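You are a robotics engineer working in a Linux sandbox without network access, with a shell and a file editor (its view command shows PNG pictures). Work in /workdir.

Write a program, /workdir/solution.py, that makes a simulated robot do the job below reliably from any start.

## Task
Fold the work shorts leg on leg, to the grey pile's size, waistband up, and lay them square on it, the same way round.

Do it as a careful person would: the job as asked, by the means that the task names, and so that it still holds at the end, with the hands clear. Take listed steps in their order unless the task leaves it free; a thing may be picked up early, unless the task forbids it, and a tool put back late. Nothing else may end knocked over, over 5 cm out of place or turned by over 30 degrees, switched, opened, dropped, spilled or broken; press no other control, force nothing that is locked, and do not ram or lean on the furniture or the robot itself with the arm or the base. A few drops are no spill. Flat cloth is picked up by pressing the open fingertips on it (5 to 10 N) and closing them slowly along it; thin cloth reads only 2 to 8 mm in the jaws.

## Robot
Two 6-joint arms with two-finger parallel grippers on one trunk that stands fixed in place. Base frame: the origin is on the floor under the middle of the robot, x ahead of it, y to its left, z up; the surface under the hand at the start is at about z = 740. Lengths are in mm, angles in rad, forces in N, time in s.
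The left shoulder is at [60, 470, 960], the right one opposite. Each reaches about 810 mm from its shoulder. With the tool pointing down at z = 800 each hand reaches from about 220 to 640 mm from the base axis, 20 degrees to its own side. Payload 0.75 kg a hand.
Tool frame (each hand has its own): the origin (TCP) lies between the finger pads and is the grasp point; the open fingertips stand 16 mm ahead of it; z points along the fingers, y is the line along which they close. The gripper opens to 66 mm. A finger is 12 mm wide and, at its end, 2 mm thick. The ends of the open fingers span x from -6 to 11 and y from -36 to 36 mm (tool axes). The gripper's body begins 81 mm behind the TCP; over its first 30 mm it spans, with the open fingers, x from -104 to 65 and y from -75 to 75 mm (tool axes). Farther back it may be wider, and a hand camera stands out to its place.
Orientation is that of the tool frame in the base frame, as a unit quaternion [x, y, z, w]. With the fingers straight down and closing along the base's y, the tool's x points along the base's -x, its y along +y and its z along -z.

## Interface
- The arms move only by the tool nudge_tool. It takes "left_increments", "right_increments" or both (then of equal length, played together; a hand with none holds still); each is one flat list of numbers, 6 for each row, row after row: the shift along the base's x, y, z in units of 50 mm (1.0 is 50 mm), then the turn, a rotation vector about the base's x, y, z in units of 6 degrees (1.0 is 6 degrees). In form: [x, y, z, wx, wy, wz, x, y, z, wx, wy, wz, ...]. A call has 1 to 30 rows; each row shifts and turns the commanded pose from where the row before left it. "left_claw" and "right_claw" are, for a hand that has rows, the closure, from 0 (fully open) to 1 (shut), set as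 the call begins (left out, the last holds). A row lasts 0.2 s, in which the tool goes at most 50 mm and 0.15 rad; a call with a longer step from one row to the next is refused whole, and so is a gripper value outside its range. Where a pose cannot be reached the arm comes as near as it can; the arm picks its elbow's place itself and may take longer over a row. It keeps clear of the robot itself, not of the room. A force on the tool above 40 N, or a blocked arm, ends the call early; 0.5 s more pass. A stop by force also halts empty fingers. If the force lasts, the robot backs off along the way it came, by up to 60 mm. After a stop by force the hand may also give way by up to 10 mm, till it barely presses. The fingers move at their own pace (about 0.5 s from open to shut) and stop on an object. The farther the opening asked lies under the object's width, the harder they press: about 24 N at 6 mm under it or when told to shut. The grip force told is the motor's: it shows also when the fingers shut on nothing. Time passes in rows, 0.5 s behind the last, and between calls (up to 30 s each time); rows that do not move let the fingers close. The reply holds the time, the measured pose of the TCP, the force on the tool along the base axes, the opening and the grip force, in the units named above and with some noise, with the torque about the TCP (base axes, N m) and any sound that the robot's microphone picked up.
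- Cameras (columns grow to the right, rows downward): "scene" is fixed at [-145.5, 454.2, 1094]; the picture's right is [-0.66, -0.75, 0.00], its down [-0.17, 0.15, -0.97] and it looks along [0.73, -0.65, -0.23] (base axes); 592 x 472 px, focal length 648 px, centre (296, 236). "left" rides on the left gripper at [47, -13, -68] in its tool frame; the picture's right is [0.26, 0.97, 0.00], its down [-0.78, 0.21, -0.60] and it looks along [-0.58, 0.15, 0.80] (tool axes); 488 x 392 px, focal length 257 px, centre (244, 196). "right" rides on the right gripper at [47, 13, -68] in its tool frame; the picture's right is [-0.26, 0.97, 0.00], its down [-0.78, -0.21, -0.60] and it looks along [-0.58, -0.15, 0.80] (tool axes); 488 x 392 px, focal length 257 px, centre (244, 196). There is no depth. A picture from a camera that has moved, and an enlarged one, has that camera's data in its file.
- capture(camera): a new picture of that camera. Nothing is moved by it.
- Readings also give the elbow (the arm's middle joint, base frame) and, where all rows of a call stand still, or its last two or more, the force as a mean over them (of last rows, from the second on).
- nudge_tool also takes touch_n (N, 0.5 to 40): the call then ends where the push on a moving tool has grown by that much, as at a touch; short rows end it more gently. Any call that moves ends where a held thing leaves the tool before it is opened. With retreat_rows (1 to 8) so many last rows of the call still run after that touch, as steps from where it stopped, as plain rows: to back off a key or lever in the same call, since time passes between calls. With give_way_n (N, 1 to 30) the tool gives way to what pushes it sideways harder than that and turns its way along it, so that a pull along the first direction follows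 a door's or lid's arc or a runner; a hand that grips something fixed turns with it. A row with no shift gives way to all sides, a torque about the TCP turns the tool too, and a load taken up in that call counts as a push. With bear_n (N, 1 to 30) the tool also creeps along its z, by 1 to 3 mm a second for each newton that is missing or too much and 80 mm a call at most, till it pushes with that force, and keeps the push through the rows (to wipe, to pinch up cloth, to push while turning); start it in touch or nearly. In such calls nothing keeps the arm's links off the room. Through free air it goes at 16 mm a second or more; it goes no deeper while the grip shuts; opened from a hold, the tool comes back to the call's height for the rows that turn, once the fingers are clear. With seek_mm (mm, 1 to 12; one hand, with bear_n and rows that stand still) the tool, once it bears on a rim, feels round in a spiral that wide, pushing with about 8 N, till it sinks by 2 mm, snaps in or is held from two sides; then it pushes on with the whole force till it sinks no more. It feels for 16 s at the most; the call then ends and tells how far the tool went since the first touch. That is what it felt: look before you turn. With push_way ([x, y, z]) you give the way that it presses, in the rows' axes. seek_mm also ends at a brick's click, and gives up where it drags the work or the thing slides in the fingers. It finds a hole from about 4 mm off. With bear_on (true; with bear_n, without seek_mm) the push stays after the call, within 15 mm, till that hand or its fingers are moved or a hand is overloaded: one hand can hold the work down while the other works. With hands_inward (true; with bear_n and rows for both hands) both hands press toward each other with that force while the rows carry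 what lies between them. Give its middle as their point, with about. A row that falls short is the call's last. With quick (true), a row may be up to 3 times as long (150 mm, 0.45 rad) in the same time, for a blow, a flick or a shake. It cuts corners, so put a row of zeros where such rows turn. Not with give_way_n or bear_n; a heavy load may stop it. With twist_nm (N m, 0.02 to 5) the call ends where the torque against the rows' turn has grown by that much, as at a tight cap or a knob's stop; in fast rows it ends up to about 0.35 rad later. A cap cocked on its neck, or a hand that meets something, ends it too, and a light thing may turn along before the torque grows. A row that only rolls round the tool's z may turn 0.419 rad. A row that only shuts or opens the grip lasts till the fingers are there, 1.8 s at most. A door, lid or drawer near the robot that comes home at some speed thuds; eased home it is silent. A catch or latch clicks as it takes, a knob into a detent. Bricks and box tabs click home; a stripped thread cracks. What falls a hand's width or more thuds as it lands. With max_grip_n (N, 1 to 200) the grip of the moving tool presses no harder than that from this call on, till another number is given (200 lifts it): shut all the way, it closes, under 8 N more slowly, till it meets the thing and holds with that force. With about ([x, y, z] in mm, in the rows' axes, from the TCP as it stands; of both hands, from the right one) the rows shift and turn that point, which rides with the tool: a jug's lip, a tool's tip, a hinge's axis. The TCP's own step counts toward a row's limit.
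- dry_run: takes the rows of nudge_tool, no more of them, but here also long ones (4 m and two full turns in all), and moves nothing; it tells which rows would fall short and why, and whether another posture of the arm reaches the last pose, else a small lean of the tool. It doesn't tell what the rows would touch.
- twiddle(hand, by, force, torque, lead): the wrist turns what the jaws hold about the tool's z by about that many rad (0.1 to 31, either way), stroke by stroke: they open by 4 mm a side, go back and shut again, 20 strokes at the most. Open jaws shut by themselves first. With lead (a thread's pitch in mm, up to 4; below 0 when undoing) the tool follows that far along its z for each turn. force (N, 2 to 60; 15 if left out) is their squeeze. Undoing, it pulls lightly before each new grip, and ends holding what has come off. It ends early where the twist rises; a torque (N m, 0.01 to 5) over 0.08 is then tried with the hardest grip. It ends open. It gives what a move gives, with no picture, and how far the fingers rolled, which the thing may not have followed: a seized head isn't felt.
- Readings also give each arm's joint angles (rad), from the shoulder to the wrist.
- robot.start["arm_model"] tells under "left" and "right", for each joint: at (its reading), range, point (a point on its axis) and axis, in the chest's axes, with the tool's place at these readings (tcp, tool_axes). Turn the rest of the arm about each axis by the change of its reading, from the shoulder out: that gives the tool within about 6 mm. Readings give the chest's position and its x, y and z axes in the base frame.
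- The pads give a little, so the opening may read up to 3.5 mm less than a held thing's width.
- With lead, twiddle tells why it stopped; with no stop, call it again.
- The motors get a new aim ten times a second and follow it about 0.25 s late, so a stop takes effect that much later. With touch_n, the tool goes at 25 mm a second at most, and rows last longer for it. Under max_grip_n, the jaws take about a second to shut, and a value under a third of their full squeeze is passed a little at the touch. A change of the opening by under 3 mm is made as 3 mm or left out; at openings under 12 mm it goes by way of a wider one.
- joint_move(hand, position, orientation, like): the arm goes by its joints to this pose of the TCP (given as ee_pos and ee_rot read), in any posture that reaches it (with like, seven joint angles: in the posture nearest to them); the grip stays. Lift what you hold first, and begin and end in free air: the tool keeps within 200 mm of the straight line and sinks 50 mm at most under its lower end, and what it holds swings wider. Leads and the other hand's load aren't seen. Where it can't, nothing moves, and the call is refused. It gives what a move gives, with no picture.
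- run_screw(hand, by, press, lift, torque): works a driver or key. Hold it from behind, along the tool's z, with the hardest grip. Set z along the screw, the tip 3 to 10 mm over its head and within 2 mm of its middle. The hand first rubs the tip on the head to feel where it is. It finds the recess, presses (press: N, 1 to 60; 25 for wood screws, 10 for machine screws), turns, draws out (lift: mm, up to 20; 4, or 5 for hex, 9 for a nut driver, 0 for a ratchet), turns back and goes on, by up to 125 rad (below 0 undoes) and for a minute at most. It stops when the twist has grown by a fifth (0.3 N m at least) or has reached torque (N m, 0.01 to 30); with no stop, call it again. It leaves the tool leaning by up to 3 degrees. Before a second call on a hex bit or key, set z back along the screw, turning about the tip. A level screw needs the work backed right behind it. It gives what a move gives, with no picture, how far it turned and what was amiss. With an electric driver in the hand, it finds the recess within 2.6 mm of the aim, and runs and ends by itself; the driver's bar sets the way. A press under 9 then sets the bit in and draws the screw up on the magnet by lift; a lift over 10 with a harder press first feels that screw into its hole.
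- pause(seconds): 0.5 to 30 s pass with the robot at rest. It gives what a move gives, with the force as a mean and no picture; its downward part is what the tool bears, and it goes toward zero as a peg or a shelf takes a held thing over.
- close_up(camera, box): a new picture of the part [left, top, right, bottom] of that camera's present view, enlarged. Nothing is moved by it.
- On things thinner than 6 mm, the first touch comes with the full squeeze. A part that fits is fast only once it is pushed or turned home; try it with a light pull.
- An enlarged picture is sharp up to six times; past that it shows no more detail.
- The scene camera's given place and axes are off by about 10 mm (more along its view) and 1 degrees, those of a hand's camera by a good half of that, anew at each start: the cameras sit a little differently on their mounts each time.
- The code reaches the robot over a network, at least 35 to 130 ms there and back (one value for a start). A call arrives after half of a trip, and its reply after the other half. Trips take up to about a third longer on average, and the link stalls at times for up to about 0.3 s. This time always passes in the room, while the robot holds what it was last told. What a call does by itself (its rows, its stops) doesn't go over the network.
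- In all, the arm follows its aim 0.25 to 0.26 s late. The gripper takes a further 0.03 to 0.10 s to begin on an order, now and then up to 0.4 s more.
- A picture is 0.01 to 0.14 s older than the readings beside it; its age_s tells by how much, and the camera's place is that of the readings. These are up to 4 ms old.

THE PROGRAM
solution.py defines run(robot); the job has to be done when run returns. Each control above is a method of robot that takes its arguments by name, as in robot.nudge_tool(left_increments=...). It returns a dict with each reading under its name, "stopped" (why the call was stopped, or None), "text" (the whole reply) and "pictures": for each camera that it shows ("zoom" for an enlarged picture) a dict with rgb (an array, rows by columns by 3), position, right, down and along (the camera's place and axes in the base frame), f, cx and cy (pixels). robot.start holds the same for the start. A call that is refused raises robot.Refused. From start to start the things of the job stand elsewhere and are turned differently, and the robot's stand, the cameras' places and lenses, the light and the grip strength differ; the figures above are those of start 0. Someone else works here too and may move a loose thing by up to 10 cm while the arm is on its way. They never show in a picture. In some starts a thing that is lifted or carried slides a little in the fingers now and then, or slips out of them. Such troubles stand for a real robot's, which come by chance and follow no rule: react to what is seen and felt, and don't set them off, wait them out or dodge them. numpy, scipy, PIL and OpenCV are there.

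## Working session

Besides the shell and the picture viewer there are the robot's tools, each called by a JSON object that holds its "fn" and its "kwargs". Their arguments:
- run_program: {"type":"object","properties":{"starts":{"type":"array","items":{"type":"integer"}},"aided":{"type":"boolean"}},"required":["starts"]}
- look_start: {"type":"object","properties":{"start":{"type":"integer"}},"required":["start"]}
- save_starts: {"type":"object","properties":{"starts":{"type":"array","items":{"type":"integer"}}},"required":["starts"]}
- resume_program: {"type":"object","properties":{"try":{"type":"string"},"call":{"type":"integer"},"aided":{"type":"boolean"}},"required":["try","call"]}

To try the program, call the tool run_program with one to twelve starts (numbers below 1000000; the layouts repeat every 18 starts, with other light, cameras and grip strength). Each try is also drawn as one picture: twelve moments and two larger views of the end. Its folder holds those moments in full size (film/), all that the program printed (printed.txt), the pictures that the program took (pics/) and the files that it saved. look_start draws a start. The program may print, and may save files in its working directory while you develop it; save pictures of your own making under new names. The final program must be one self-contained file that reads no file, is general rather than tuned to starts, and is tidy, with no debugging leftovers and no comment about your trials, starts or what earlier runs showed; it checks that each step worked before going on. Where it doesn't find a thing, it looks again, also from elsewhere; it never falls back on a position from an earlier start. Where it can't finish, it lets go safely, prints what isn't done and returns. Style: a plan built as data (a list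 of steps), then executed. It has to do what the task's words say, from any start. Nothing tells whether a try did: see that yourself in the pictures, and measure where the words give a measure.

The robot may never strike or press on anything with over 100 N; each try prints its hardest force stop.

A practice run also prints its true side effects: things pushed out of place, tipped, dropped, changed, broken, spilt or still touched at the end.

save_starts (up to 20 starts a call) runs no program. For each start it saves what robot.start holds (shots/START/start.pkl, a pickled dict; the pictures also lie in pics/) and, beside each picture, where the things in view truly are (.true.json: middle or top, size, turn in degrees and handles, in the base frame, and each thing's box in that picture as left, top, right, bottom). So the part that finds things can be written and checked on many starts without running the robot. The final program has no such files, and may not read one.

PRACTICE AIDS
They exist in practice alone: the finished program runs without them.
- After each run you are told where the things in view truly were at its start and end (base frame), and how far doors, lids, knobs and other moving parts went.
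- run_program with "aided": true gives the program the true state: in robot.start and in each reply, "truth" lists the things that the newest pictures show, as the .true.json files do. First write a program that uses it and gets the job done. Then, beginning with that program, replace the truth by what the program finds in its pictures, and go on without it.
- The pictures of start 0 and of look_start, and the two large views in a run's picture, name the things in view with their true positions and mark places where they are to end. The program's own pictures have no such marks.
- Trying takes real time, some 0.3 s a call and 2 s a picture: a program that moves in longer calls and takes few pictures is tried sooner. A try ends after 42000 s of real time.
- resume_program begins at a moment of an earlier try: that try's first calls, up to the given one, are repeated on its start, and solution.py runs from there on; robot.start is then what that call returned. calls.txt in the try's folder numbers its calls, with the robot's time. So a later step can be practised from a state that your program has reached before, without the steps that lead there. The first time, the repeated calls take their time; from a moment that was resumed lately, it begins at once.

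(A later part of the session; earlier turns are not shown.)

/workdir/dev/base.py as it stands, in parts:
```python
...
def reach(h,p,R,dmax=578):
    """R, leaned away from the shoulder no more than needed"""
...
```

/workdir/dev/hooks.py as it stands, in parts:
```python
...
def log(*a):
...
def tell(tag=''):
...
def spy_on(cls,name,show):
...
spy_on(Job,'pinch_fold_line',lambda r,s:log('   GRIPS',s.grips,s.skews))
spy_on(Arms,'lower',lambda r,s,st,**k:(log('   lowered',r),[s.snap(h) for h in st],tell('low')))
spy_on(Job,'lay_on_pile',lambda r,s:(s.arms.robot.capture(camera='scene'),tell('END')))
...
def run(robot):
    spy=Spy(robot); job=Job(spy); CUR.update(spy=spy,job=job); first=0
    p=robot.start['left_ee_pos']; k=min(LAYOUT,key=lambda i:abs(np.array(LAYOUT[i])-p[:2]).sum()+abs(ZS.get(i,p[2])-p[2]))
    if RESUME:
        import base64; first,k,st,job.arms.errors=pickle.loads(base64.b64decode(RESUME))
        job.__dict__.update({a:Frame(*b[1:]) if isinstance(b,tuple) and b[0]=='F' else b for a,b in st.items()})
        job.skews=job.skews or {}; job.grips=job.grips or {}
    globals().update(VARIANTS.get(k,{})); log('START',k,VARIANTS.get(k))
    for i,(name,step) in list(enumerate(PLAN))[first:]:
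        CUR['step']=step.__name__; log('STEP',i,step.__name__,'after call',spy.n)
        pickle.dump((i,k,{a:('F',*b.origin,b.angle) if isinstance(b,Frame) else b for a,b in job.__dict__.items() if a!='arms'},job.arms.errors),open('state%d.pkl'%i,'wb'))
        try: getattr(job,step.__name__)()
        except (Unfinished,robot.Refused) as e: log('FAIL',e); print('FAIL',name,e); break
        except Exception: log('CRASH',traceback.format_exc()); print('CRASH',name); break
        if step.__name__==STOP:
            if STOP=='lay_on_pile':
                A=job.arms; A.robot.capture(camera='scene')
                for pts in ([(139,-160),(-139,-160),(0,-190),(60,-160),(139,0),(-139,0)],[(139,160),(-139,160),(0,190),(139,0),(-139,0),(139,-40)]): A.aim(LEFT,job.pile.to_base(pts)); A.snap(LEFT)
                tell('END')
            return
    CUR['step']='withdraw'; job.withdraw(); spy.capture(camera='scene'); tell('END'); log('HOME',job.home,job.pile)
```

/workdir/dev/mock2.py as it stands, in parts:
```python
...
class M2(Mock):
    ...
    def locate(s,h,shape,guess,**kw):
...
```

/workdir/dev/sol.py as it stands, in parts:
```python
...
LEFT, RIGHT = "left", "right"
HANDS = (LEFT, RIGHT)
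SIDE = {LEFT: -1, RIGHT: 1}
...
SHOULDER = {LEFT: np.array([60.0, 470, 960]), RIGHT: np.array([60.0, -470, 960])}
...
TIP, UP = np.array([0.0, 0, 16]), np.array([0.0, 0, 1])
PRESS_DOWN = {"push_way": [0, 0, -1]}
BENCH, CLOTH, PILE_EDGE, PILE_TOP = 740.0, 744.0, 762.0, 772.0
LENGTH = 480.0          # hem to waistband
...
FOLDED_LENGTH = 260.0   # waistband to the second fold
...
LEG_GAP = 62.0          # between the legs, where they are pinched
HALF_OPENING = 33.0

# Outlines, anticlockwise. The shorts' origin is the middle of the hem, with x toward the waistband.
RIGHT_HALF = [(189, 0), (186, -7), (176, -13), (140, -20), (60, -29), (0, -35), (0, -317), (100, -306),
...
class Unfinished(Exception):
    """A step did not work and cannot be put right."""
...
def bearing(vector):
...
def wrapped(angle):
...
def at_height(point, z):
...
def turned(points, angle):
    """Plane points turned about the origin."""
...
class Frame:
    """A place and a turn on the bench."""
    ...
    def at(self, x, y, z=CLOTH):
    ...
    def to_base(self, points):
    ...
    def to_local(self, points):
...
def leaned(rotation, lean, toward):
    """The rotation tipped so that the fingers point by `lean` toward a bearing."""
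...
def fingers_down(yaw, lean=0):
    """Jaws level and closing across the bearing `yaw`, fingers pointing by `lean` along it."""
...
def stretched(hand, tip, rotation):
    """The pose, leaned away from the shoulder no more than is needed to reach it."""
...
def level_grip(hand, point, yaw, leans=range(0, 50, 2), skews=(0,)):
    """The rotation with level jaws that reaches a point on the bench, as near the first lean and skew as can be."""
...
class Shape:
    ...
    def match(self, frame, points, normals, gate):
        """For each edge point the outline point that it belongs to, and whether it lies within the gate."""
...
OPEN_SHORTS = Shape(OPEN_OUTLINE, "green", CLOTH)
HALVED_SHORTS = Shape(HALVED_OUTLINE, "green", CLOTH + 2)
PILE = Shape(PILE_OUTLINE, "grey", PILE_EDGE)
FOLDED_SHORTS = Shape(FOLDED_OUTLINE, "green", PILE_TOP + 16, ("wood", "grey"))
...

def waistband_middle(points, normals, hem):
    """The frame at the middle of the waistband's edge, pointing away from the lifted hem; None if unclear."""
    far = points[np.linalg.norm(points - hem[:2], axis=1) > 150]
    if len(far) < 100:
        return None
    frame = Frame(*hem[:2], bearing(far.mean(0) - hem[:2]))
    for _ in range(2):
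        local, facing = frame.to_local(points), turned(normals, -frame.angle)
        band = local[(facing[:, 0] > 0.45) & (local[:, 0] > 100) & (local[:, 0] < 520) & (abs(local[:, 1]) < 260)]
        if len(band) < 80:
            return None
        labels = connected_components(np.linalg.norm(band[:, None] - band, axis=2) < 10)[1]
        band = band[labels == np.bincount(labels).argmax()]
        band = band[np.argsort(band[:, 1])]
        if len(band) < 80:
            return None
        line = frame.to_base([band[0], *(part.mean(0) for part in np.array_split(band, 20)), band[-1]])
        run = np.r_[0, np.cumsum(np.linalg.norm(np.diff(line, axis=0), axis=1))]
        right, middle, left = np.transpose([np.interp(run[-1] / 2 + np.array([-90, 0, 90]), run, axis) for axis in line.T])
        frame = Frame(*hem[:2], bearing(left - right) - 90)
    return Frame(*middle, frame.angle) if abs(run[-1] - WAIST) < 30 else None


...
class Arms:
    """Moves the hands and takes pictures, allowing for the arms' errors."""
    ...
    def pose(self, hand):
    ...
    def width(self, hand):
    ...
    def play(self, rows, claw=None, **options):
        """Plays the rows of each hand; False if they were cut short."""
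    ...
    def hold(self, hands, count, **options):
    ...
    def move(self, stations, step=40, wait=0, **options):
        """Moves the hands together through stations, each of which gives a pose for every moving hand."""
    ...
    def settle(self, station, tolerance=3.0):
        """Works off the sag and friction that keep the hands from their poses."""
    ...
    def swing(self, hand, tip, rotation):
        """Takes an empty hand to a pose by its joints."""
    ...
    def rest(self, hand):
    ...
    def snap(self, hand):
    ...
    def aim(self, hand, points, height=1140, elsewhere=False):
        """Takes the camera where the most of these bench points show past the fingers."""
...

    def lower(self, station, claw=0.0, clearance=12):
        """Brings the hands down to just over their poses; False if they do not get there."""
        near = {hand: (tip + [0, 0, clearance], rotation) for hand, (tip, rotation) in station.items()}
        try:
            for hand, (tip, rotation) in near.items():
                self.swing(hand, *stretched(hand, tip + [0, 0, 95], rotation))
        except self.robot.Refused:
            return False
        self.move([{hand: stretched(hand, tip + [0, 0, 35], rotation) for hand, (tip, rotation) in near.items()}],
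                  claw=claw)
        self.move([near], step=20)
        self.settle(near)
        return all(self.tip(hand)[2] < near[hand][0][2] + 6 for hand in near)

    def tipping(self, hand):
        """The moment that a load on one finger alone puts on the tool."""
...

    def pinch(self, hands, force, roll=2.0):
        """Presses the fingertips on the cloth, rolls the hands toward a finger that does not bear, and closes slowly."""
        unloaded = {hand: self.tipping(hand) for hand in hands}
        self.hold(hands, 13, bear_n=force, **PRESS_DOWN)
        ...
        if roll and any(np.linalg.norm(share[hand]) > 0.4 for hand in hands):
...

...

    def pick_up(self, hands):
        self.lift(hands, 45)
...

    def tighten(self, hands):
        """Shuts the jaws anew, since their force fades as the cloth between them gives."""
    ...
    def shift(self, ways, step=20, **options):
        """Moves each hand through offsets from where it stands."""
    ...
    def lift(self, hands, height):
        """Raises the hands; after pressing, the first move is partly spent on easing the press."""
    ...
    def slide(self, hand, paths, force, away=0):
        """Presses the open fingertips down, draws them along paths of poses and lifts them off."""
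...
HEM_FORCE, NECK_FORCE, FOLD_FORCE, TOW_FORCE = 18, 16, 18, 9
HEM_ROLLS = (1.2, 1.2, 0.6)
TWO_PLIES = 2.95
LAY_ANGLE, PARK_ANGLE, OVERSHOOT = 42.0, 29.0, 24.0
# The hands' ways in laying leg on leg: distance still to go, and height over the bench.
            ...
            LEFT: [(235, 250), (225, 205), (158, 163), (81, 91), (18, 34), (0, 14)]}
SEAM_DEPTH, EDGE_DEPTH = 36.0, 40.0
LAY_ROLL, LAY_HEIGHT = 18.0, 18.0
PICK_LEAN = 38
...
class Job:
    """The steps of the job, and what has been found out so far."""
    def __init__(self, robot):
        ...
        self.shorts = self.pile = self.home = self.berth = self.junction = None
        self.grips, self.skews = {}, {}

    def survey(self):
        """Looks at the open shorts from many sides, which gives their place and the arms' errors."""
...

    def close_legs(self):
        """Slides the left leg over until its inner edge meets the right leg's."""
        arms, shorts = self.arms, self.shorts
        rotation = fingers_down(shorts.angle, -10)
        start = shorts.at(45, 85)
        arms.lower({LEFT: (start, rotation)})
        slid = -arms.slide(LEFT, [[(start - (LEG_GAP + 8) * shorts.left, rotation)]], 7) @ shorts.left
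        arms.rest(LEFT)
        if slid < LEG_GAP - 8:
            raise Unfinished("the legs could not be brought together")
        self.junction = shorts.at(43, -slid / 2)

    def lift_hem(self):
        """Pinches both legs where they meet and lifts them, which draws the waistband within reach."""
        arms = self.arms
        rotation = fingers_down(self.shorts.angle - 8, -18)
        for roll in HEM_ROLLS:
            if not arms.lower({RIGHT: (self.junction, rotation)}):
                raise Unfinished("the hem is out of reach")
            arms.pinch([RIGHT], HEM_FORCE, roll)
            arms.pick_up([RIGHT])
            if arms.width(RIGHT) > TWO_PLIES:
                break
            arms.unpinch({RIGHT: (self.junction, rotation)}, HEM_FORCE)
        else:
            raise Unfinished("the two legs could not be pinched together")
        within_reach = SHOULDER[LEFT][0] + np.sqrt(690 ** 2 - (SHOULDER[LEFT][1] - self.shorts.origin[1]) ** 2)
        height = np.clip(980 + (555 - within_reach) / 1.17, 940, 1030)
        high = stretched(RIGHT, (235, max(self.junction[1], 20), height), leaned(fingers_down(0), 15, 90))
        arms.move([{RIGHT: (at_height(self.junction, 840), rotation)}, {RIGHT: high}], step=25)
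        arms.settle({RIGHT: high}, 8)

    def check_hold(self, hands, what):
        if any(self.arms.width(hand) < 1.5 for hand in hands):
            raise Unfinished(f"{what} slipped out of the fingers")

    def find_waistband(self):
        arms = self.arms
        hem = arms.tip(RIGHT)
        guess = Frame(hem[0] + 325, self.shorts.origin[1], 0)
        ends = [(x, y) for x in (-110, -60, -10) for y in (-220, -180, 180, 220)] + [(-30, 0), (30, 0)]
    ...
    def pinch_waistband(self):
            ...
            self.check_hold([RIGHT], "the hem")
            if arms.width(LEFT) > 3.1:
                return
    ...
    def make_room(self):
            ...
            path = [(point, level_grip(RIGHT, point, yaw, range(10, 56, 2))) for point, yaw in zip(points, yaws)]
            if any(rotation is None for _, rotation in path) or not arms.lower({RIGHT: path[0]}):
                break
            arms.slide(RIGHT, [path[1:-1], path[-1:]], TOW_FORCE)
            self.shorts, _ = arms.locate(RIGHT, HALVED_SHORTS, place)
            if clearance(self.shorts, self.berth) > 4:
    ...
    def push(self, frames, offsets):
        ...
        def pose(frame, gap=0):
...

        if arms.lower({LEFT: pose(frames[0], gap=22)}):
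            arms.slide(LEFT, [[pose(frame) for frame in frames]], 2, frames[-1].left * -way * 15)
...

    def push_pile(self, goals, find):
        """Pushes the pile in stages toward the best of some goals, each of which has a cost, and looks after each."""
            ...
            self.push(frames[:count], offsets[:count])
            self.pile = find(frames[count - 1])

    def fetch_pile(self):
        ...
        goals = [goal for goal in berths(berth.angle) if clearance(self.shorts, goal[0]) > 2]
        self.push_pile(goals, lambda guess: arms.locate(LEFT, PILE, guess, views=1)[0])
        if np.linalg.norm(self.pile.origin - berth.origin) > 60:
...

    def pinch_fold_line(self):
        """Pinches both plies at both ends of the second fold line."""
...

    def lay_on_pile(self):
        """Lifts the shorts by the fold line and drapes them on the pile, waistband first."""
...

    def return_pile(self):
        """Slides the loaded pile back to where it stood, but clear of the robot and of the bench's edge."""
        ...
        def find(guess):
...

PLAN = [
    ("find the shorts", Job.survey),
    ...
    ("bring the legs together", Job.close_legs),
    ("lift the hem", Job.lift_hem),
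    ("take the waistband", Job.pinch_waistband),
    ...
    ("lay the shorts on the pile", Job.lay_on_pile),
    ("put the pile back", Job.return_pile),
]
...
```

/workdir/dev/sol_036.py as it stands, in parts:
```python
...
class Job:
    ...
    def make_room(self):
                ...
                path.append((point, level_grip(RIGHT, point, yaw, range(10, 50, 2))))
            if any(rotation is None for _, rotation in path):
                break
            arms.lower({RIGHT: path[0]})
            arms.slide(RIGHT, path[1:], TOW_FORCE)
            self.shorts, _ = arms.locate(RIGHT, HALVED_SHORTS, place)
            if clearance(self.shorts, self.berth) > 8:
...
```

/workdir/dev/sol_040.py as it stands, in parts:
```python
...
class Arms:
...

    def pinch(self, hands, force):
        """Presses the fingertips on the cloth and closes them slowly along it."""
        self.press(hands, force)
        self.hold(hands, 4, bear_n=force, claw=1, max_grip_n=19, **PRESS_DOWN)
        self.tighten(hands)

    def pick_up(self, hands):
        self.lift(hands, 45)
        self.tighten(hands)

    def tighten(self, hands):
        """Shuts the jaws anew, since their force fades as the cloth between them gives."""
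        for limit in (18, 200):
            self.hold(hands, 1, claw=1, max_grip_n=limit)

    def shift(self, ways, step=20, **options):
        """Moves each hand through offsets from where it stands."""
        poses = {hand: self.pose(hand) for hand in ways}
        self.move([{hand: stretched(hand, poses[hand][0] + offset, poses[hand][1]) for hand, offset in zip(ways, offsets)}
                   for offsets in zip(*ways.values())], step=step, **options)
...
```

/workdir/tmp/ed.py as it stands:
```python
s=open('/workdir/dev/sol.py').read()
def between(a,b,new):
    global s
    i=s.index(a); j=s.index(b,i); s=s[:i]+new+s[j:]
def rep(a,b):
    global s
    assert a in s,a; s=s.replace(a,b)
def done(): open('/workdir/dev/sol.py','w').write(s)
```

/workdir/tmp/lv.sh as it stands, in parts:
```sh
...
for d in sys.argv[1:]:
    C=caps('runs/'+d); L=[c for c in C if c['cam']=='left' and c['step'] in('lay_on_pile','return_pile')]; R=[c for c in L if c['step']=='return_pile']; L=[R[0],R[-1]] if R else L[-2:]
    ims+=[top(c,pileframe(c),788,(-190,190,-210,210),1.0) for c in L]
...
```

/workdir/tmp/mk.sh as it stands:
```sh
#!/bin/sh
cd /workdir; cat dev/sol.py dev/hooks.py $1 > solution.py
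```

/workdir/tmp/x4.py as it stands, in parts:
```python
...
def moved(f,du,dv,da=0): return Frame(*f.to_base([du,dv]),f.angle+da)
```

View /workdir/tmp/m1.png

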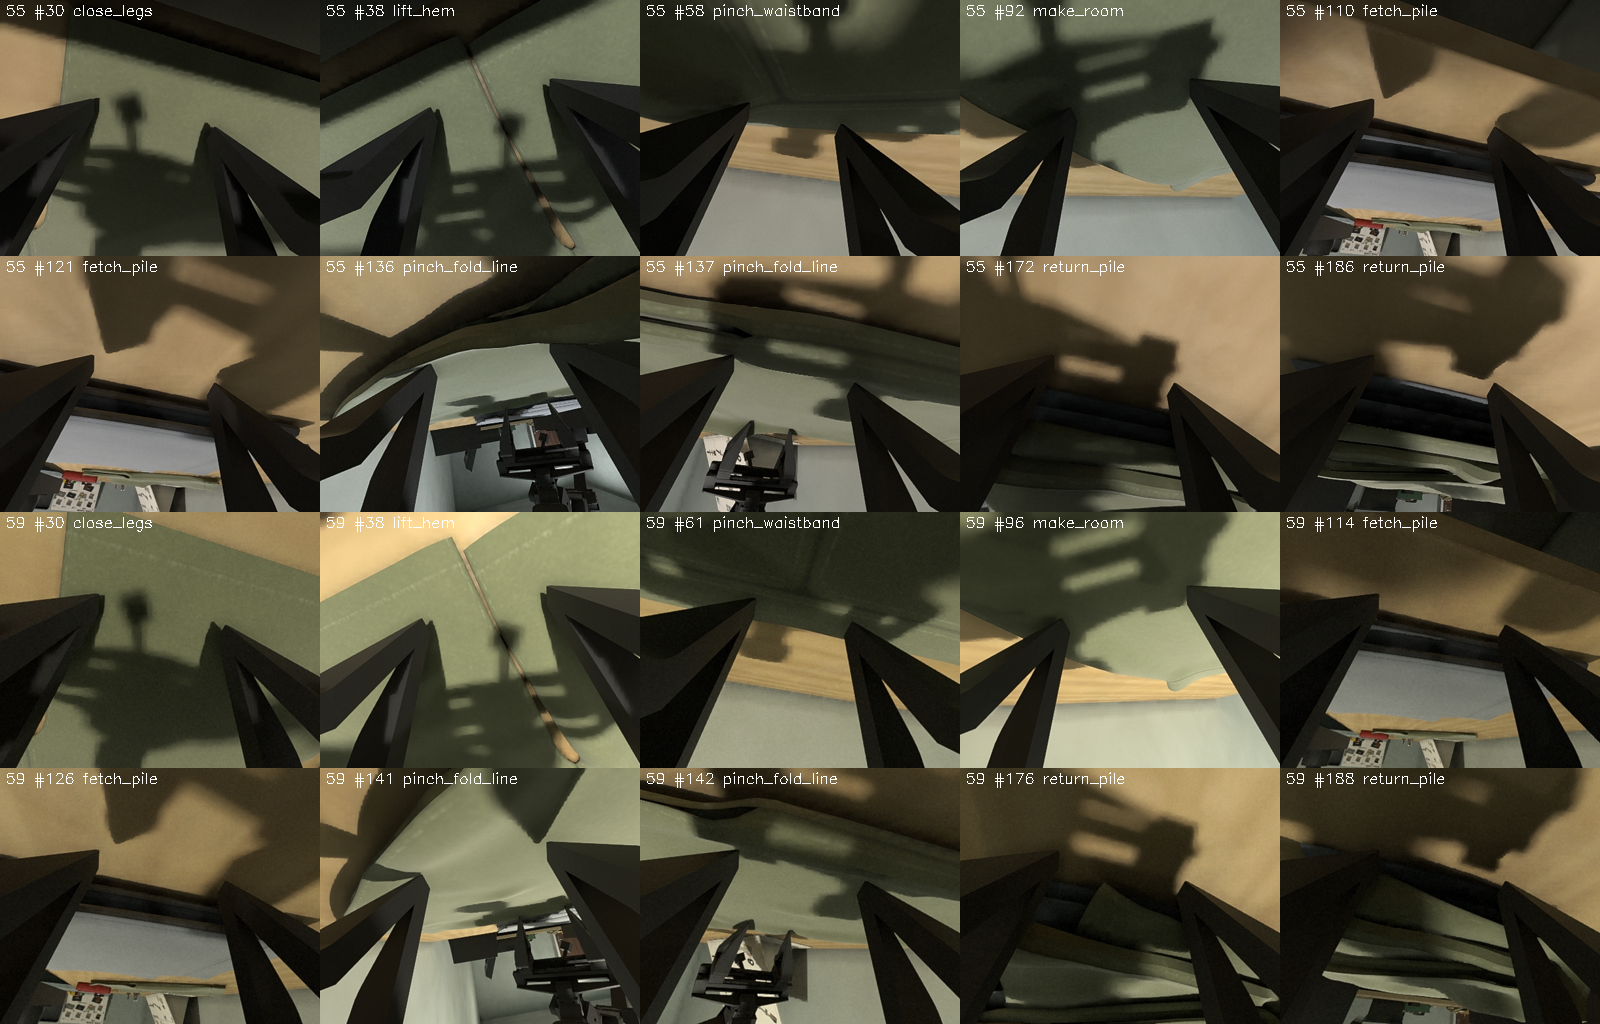

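```bash
cd /workdir; python3 - <<'P'
exec(open('/workdir/tmp/ed.py').read())
# pinch without a roll parameter
between('    def pinch(self, hands, force, roll=2.0):','    def pick_up(self, hands):','''    def pinch(self, hands, force):
        """Presses the fingertips on the cloth, rolls the hands so that both fingers bear, and closes them slowly."""
        unloaded = {hand: self.tipping(hand) for hand in hands}
        self.hold(hands, 13, bear_n=force, **PRESS_DOWN)
        share = {hand: (self.tipping(hand) - unloaded[hand]) / (force * HALF_OPENING / 1000) for hand in hands}
        if any(np.linalg.norm(share[hand]) > 0.4 for hand in hands):
            self.play({hand: np.outer([1, 1, 0, 0], np.r_[0, 0, 0, share[hand].clip(-1, 1) / 6]) for hand in hands},
                      bear_n=force, **PRESS_DOWN)
        self.hold(hands, 4, bear_n=force, claw=1, max_grip_n=19, **PRESS_DOWN)
        self.tighten(hands)

    def unpinch(self, station, force):
        """Sets the hands down where they pinched and opens them along the cloth, which spreads it again."""
        self.move([{hand: (tip + 6 * UP, rotation) for hand, (tip, rotation) in station.items()}], step=15)
        self.hold(station, 9, bear_n=force / 2, **PRESS_DOWN)
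        self.hold(station, 5, bear_n=force / 2, claw=0, **PRESS_DOWN)
        self.lift(station, 60)

''')
rep("HEM_ROLLS = (1.2, 1.2, 0.6)\nTWO_PLIES = 2.95\n","# The least openings that tell of both plies in the jaws.\nHEM_BITE, NECK_BITE, FOLD_BITE = 2.8, 3.1, 4.8\n")
rep("arms.width(LEFT) > 3.1","arms.width(LEFT) > NECK_BITE")
between('    def lower(self, station, claw=0.0, clearance=12):','        self.move([{hand: stretched(hand, tip + [0, 0, 35]','''    def still_there(self, hand, shape, frame):
        """False if a new picture shows that the shape no longer lies at its frame."""
        points, normals = self.edges(hand, shape)
        close = np.linalg.norm(points - self.tip(hand)[:2], axis=1) < 250
        return close.sum() < 100 or shape.match(frame, points[close], normals[close], 22)[1].mean() > 0.3

    def lower(self, station, sight=None, claw=0.0):
        """Brings the hands to just over their poses; False if they do not get there or the thing in sight has moved."""
        near = {hand: (tip + 12 * UP, rotation) for hand, (tip, rotation) in station.items()}
        try:
            for hand, (tip, rotation) in near.items():
                self.swing(hand, *stretched(hand, tip + 95 * UP, rotation))
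        except self.robot.Refused:
            return False
        if sight and not self.still_there(next(iter(station)), *sight):
            return False
''')
rep("def waistband_middle(points, normals, hem):",'''def edge_place(frame, edges, axis, sign, span, expected):
    """Where, along an axis of the frame, the edge facing that way lies within a span of the other axis; else None."""
    local, facing = frame.to_local(edges[0]), turned(edges[1], -frame.angle)
    chosen = (facing[:, axis] * sign > 0.7) & (abs(local[:, axis] - expected) < 45)
    chosen &= (local[:, 1 - axis] > span[0]) & (local[:, 1 - axis] < span[1])
    return np.median(local[chosen, axis]) if chosen.sum() > 8 else None


def waistband_middle(points, normals, hem):''')
between("    def close_legs(self):","    def check_hold(self, hands, what):",'''    def close_legs(self):
        """Slides the left leg over until its inner edge meets the right leg's."""
        arms = self.arms
        for _ in range(3):
            shorts = self.shorts
            start, rotation = shorts.at(45, 85), fingers_down(shorts.angle, -10)
            if arms.lower({LEFT: (start, rotation)}, (OPEN_SHORTS, shorts)):
                break
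            self.shorts = arms.locate(LEFT, OPEN_SHORTS, shorts)[0]
        else:
            raise Unfinished("the left leg is out of reach")
        slid = -arms.slide(LEFT, [[(start - (LEG_GAP + 8) * shorts.left, rotation)]], 7) @ shorts.left
        if slid < LEG_GAP - 8:
            raise Unfinished("the legs could not be brought together")
        self.junction = shorts.at(43, -slid / 2)

    def pinch_hem(self):
        """Pinches both legs where they meet. The left camera checks that the left leg follows the lifting hand."""
        arms, shorts = self.arms, self.shorts
        station = {RIGHT: (self.junction, fingers_down(shorts.angle - 8, -18))}

        def left_edge():
            return edge_place(shorts, arms.edges(LEFT, OPEN_SHORTS), 1, 1, (15, 115), 215)

        arms.aim(LEFT, shorts.to_base(list(product((0, 130), (190, 240, 290, 400)))), 1080)
        for _ in range(3):
            if not arms.lower(station):
                raise Unfinished("the hem is out of reach")
            arms.pinch([RIGHT], HEM_FORCE)
            before = left_edge()
            arms.pick_up([RIGHT])
            after = left_edge()
            if arms.width(RIGHT) > HEM_BITE and (None in (before, after) or before - after > 8):
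                return
            arms.unpinch(station, HEM_FORCE)
        raise Unfinished("the two legs could not be pinched together")

    def lift_hem(self):
        """Lifts the hem, which draws the waistband within the left hand's reach."""
        arms = self.arms
        arms.rest(LEFT)
        within_reach = SHOULDER[LEFT][0] + np.sqrt(690 ** 2 - (SHOULDER[LEFT][1] - self.shorts.origin[1]) ** 2)
        height = np.clip(980 + (555 - within_reach) / 1.17, 940, 1030)
        high = {RIGHT: stretched(RIGHT, (235, max(self.junction[1], 20), height), leaned(fingers_down(0), 15, 90))}
        arms.move([{RIGHT: (at_height(self.junction, 840), arms.pose(RIGHT)[1])}, high], step=25)
        arms.settle(high, 8)
        self.check_hold([RIGHT], "the hem")

''')
rep('''            if any(rotation is None for _, rotation in path) or not arms.lower({RIGHT: path[0]}):
                break
            arms.slide(RIGHT, [path[1:-1], path[-1:]], TOW_FORCE)
''','''            if any(rotation is None for _, rotation in path):
                break
            if arms.lower({RIGHT: path[0]}, (HALVED_SHORTS, self.shorts)):
                arms.slide(RIGHT, [path[1:-1], path[-1:]], TOW_FORCE)
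''')
rep("if arms.lower({LEFT: pose(frames[0], gap=22)}):","if arms.lower({LEFT: pose(frames[0], gap=22)}, (self.top, self.pile)):")
rep("def push_pile(self, goals, find):","def push_pile(self, goals):")
rep("            self.pile = find(frames[count - 1])\n","""            seen = self.arms.locate(LEFT, self.top, frames[count - 1], views=1)[0]
            self.pile = Frame(*seen.to_base(self.seat.origin), seen.angle + self.seat.angle)
""")
rep("self.push_pile(goals, lambda guess: arms.locate(LEFT, PILE, guess, views=1)[0])","self.push_pile(goals)")
rep("        self.grips, self.skews = {}, {}\n","        self.grips, self.skews = {}, {}\n        self.top, self.seat = PILE, Frame(0, 0, 0)      # what shows of the pile, and the pile's frame in that one's\n")
between("    def pinch_fold_line(self):","    def lay_on_pile(self):",'''    def fold_station(self, depth):
        """Looks at the halved shorts and gives the poses for pinching both ends of the second fold line."""
        shorts, edges = self.arms.locate(RIGHT, HALVED_SHORTS, self.shorts)

        def edge(axis, sign, span, expected):
            place = edge_place(shorts, edges, axis, sign, span, expected)
            return expected if place is None else place

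        fold = edge(0, 1, (-150, -20), LENGTH) - FOLDED_LENGTH
        seam, outer = edge(1, 1, (fold, fold + 90), 0), edge(1, -1, (fold - 20, fold + 45), -283)
        self.shorts, self.grips = shorts, {LEFT: -SEAM_DEPTH, RIGHT: outer + depth - seam}
        station = {}
        for hand, leans in ((RIGHT, range(PICK_LEAN, 0, -2)), (LEFT, range(18, 50, 2))):
            point = shorts.at(fold, seam + self.grips[hand], CLOTH + 4)
            yaw = shorts.angle + 90 * SIDE[hand]
            station[hand] = point, level_grip(hand, point, yaw, leans, range(0, -25 * SIDE[hand], -2 * SIDE[hand]))
            if station[hand][1] is None:
                raise Unfinished("the fold line is out of reach")
            self.skews[hand] = wrapped(bearing(station[hand][1].apply([0, 1, 0])) - 90 - yaw)
        return station

    def pinch_fold_line(self):
        """Pinches both plies at both ends of the second fold line."""
        arms = self.arms
        for depth in EDGE_DEPTHS:
            arms.rest(LEFT)
            station = self.fold_station(depth)
            if arms.lower(station, (HALVED_SHORTS, self.shorts)):
                arms.pinch(HANDS, FOLD_FORCE)
                arms.pick_up(HANDS)
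                if all(arms.width(hand) > FOLD_BITE for hand in HANDS):
                    return
                arms.unpinch(station, FOLD_FORCE)
        raise Unfinished("the fold line could not be pinched")

''')
rep("SEAM_DEPTH, EDGE_DEPTH = 36.0, 40.0","SEAM_DEPTH, EDGE_DEPTHS = 36.0, (40.0, 48.0, 56.0)")
between("    def return_pile(self):","PLAN = [",'''    def inspect_stack(self):
        """Measures how the folded shorts lie on the pile."""
        shorts, (points, _) = self.arms.locate(LEFT, FOLDED_SHORTS, self.pile)
        self.top, self.seat = FOLDED_SHORTS, Frame(*shorts.to_local(self.pile.origin), self.pile.angle - shorts.angle)
        overhang = np.percentile((abs(self.pile.to_local(points)) - PILE_HALF_SIZE).max(1), 97)
        if overhang > 20 or np.linalg.norm(self.seat.origin) > 25 or abs(self.seat.angle) > 8:
            print("Not done: the shorts lie on the pile, but not square within its edges.")

    def return_pile(self):
        """Slides the loaded pile back to where it stood, but clear of the robot and of the bench's edge."""
        home = self.home
        x, y = np.clip(362, home.origin[0], home.origin[0] + 20), home.origin[1] - 4
        self.push_pile([(Frame(x + dx, y, home.angle + turn), 1.5 * abs(dx) + 1.2 * abs(turn))
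                        for dx in range(-24, 25, 4) for turn in range(-18, 19, 2)])
        if np.linalg.norm(self.pile.origin - home.origin) > 45:
            raise Unfinished("the pile is not back in its place")

    def withdraw(self):
        """Sets down anything held and takes both hands clear."""
        arms = self.arms
        holding = [hand for hand in HANDS if arms.width(hand) < 20]
        if holding:
            height = max(0, min(arms.tip(hand)[2] for hand in holding) - 850)
            arms.shift({hand: [-height * UP] for hand in holding})
        arms.hold(HANDS, 3, claw=0)
        for hand in HANDS:
            with suppress(arms.robot.Refused):
                arms.rest(hand)


''')
rep("HALF_OPENING = 33.0\n","HALF_OPENING = 33.0\nPILE_HALF_SIZE = (139.0, 158.5)\n")
rep('''    ("lift the hem", Job.lift_hem),''','''    ("take the hem", Job.pinch_hem),
    ("lift the hem", Job.lift_hem),''')
rep('''    ("put the pile back"''','''    ("check the stack", Job.inspect_stack),
    ("put the pile back"''')
done()
s=open('dev/hooks.py').read()
s=s.replace("spy_on(Arms,'lower',lambda r,s,st,**k:(log('   lowered',r),[s.snap(h) for h in st],tell('low')))",
"""spy_on(Arms,'lower',lambda r,s,st,*a,**k:log('   lowered',r))
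spy_on(Arms,'unpinch',lambda r,s,*a:log('   UNPINCH'))
spy_on(Arms,'pick_up',lambda r,s,*a:log('   PICKED',[s.width(h) for h in a[0]]))
_ep=edge_place
def edge_place(*a):
    r=_ep(*a); log('   EDGE',a[2:],r); return r
_ed=Arms.edges
def _edges(s,h,sh): CUR['edges']=_ed(s,h,sh); return CUR['edges']
Arms.edges=_edges
def seen(r,s,h,sh,f):
    p,n=CUR['edges']; c=np.linalg.norm(p-s.tip(h)[:2],axis=1)<250
    log('   SIGHT',CUR['step'],r,c.sum(),*([round(sh.match(f,p[c],n[c],g)[1].mean(),2) for g in (22,12)] if c.any() else []))
spy_on(Arms,'still_there',seen)
_lo=Arms.locate
def _locate(s,*a,**k): CUR['loc']=_lo(s,*a,**k); return CUR['loc']
Arms.locate=_locate
spy_on(Job,'inspect_stack',lambda r,s:log('   SEAT',s.seat,'extent',np.percentile(s.pile.to_local(CUR['loc'][1][0]),[1,99],axis=0).round().tolist(),'overhang',np.percentile((abs(s.pile.to_local(CUR['loc'][1][0]))-PILE_HALF_SIZE).max(1),97).round()))""")
s=s.replace("if a!='arms'}","if a not in('arms','top')}")
s=s.replace("        job.skews=job.skews or {}","        if first>11: job.top=FOLDED_SHORTS\n        job.skews=job.skews or {}")
open('dev/hooks.py','w').write(s)
P
sed -i "s/L=\[c for c in C if c\['cam'\]=='left' and c\['step'\] in('lay_on_pile','return_pile')\]; R=\[c for c in L if c\['step'\]=='return_pile'\]/L=[c for c in C if c['cam']=='left' and c['step'] in('lay_on_pile','inspect_stack','return_pile')]; R=[c for c in L if c['step']!='lay_on_pile']/" tmp/lv.sh
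grep -n "width" dev/mock.py | head; tmp/mk.sh; V=1 python3 dev/mock2.py 7 2>&1 | tail -70
```

```text
21:        for h in SH: r.update({h+'_ee_pos':list(s.p[h][0]),h+'_ee_rot':list(s.p[h][1].as_quat()),h+'_wrist_force':[0,0,8],h+'_width':s.w[h],h+'_gripper_force':0,h+'_moment':[0,0,0]})
   lowered True
STEP 3 pinch_hem after call 31
   lowered True
   EDGE (1, 1, (15, 115), 215) None
   PICKED [5]
   EDGE (1, 1, (15, 115), 215) None
STEP 4 lift_hem after call 44
STEP 5 pinch_waistband after call 47
   NECK (514,-21,-8.3)
   lowered True
   PICKED [5]
STEP 6 lay_leg_on_leg after call 61
   PROBE hang     waist [27, 20, -242] [-315, -172, -239] neck [-145, -77, -246] hem [-249, 184, -301] [302, 496, -301] span 411 w 5 5
   fit green 699 (174,-8,39.0) 0.79
   fit green 1399 (174,-8,39.0) 0.84
   LOCATED green (174,-8,39.0) guess (174,-8,39.0)
   HALVED (174,-8,39.0) [[-179, -318], [220, 175], [518, -219], [270, -524]] neck [ 394. -373.] top 757.0
STEP 7 make_room after call 79
   PLACE (267,-110,29.0) 571
   SIGHT make_room True 298 0.8 0.8
   lowered True
   fit green 755 (267,-110,29.1) 0.8
   fit green 1465 (267,-110,29.0) 0.84
   LOCATED green (267,-110,29.0) guess (267,-110,29.0)
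   HALVED (267,-110,29.0) [[-153, -209], [155, 345], [517, 8], [325, -335]] neck [ 421. -165.] top 757.0
STEP 8 fetch_pile after call 93
   fit grey 918 (415,436,5.9) 0.79
   fit grey 1478 (415,436,6.0) 1.0
   LOCATED grey (415,436,6.0) guess (415,435,6.0)
   SIGHT fetch_pile True 508 1.0 1.0
   lowered True
   PUSH (415,436,5.0) (420,301,-1.0) [15. 15. 15. 15. 15.]
   fit grey 617 (420,301,-1.0) 0.73
   LOCATED grey (420,301,-1.0) guess (420,301,-1.0)
   SIGHT fetch_pile True 502 1.0 1.0
   lowered True
   PUSH (420,301,-2.0) (411,167,-7.0) [ 5.  7.  9. 11. 13. 15. 17. 19. 21.]
   fit grey 623 (410,167,-6.9) 0.7
   LOCATED grey (410,167,-6.9) guess (411,167,-7.0)
STEP 9 pinch_fold_line after call 116
   fit green 758 (267,-110,29.1) 0.8
   fit green 1469 (267,-110,29.1) 0.84
   LOCATED green (267,-110,29.1) guess (267,-110,29.0)
   EDGE (0, 1, (-150, -20), 480.0) 450.12289062444654
   EDGE (1, 1, (np.float64(190.12289062444654), np.float64(280.12289062444654)), 0) -0.628325168416854
   EDGE (1, -1, (np.float64(170.12289062444654), np.float64(235.12289062444654)), -283) -283.12223499874386
   SIGHT pinch_fold_line True 188 0.99 0.99
   lowered True
   PICKED [5, 5]
   GRIPS {'left': -36.0, 'right': np.float64(-242.493909830327)} {'right': np.float64(0.0), 'left': np.float64(0.0)}
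STEP 10 lay_on_pile after call 133
   INPILE the shorts corners [[-263, -780], [226, -709], [268, -318], [-197, -149]] own [[-263, -780], [-197, -149], [268, -318], [226, -709]] neck [248, -515] top 757.0
   INPILE END corners [[-263, -780], [226, -709], [268, -318], [-197, -149]] own [[-263, -780], [-197, -149], [268, -318], [226, -709]] neck [248, -515] top 757.0
STEP 11 inspect_stack after call 147
   fit green 624 (410,167,-7.0) 0.94
   LOCATED green (410,167,-7.0) guess (410,167,-6.9)
   SEAT (0,-0,0.0) extent [[-140.0, -147.0], [135.0, 153.0]] overhang 1.0
STEP 12 return_pile after call 149
   SIGHT return_pile True 151 1.0 1.0
   lowered True
   PUSH (410,167,-12.9) (425,299,-0.3) [39. 36. 32. 29. 26.]
   fit green 541 (425,298,3.6) 0.85
   LOCATED green (425,298,3.6) guess (425,299,-0.3)
   SIGHT return_pile True 224 1.0 1.0
   lowered True
   PUSH (425,298,-2.3) (427,432,-0.0) [10.  9.  8.  7.  6.  5.  4.  2.  1.]
   fit green 543 (427,431,4.0) 0.92
   LOCATED green (427,431,4.0) guess (427,432,-0.0)
   INPILE END corners [[-263, -780], [226, -709], [268, -318], [-197, -149]] own [[-263, -780], [-197, -149], [268, -318], [226, -709]] neck [248, -515] top 757.0
HOME (415,436,6.0) (427,431,4.0)
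```

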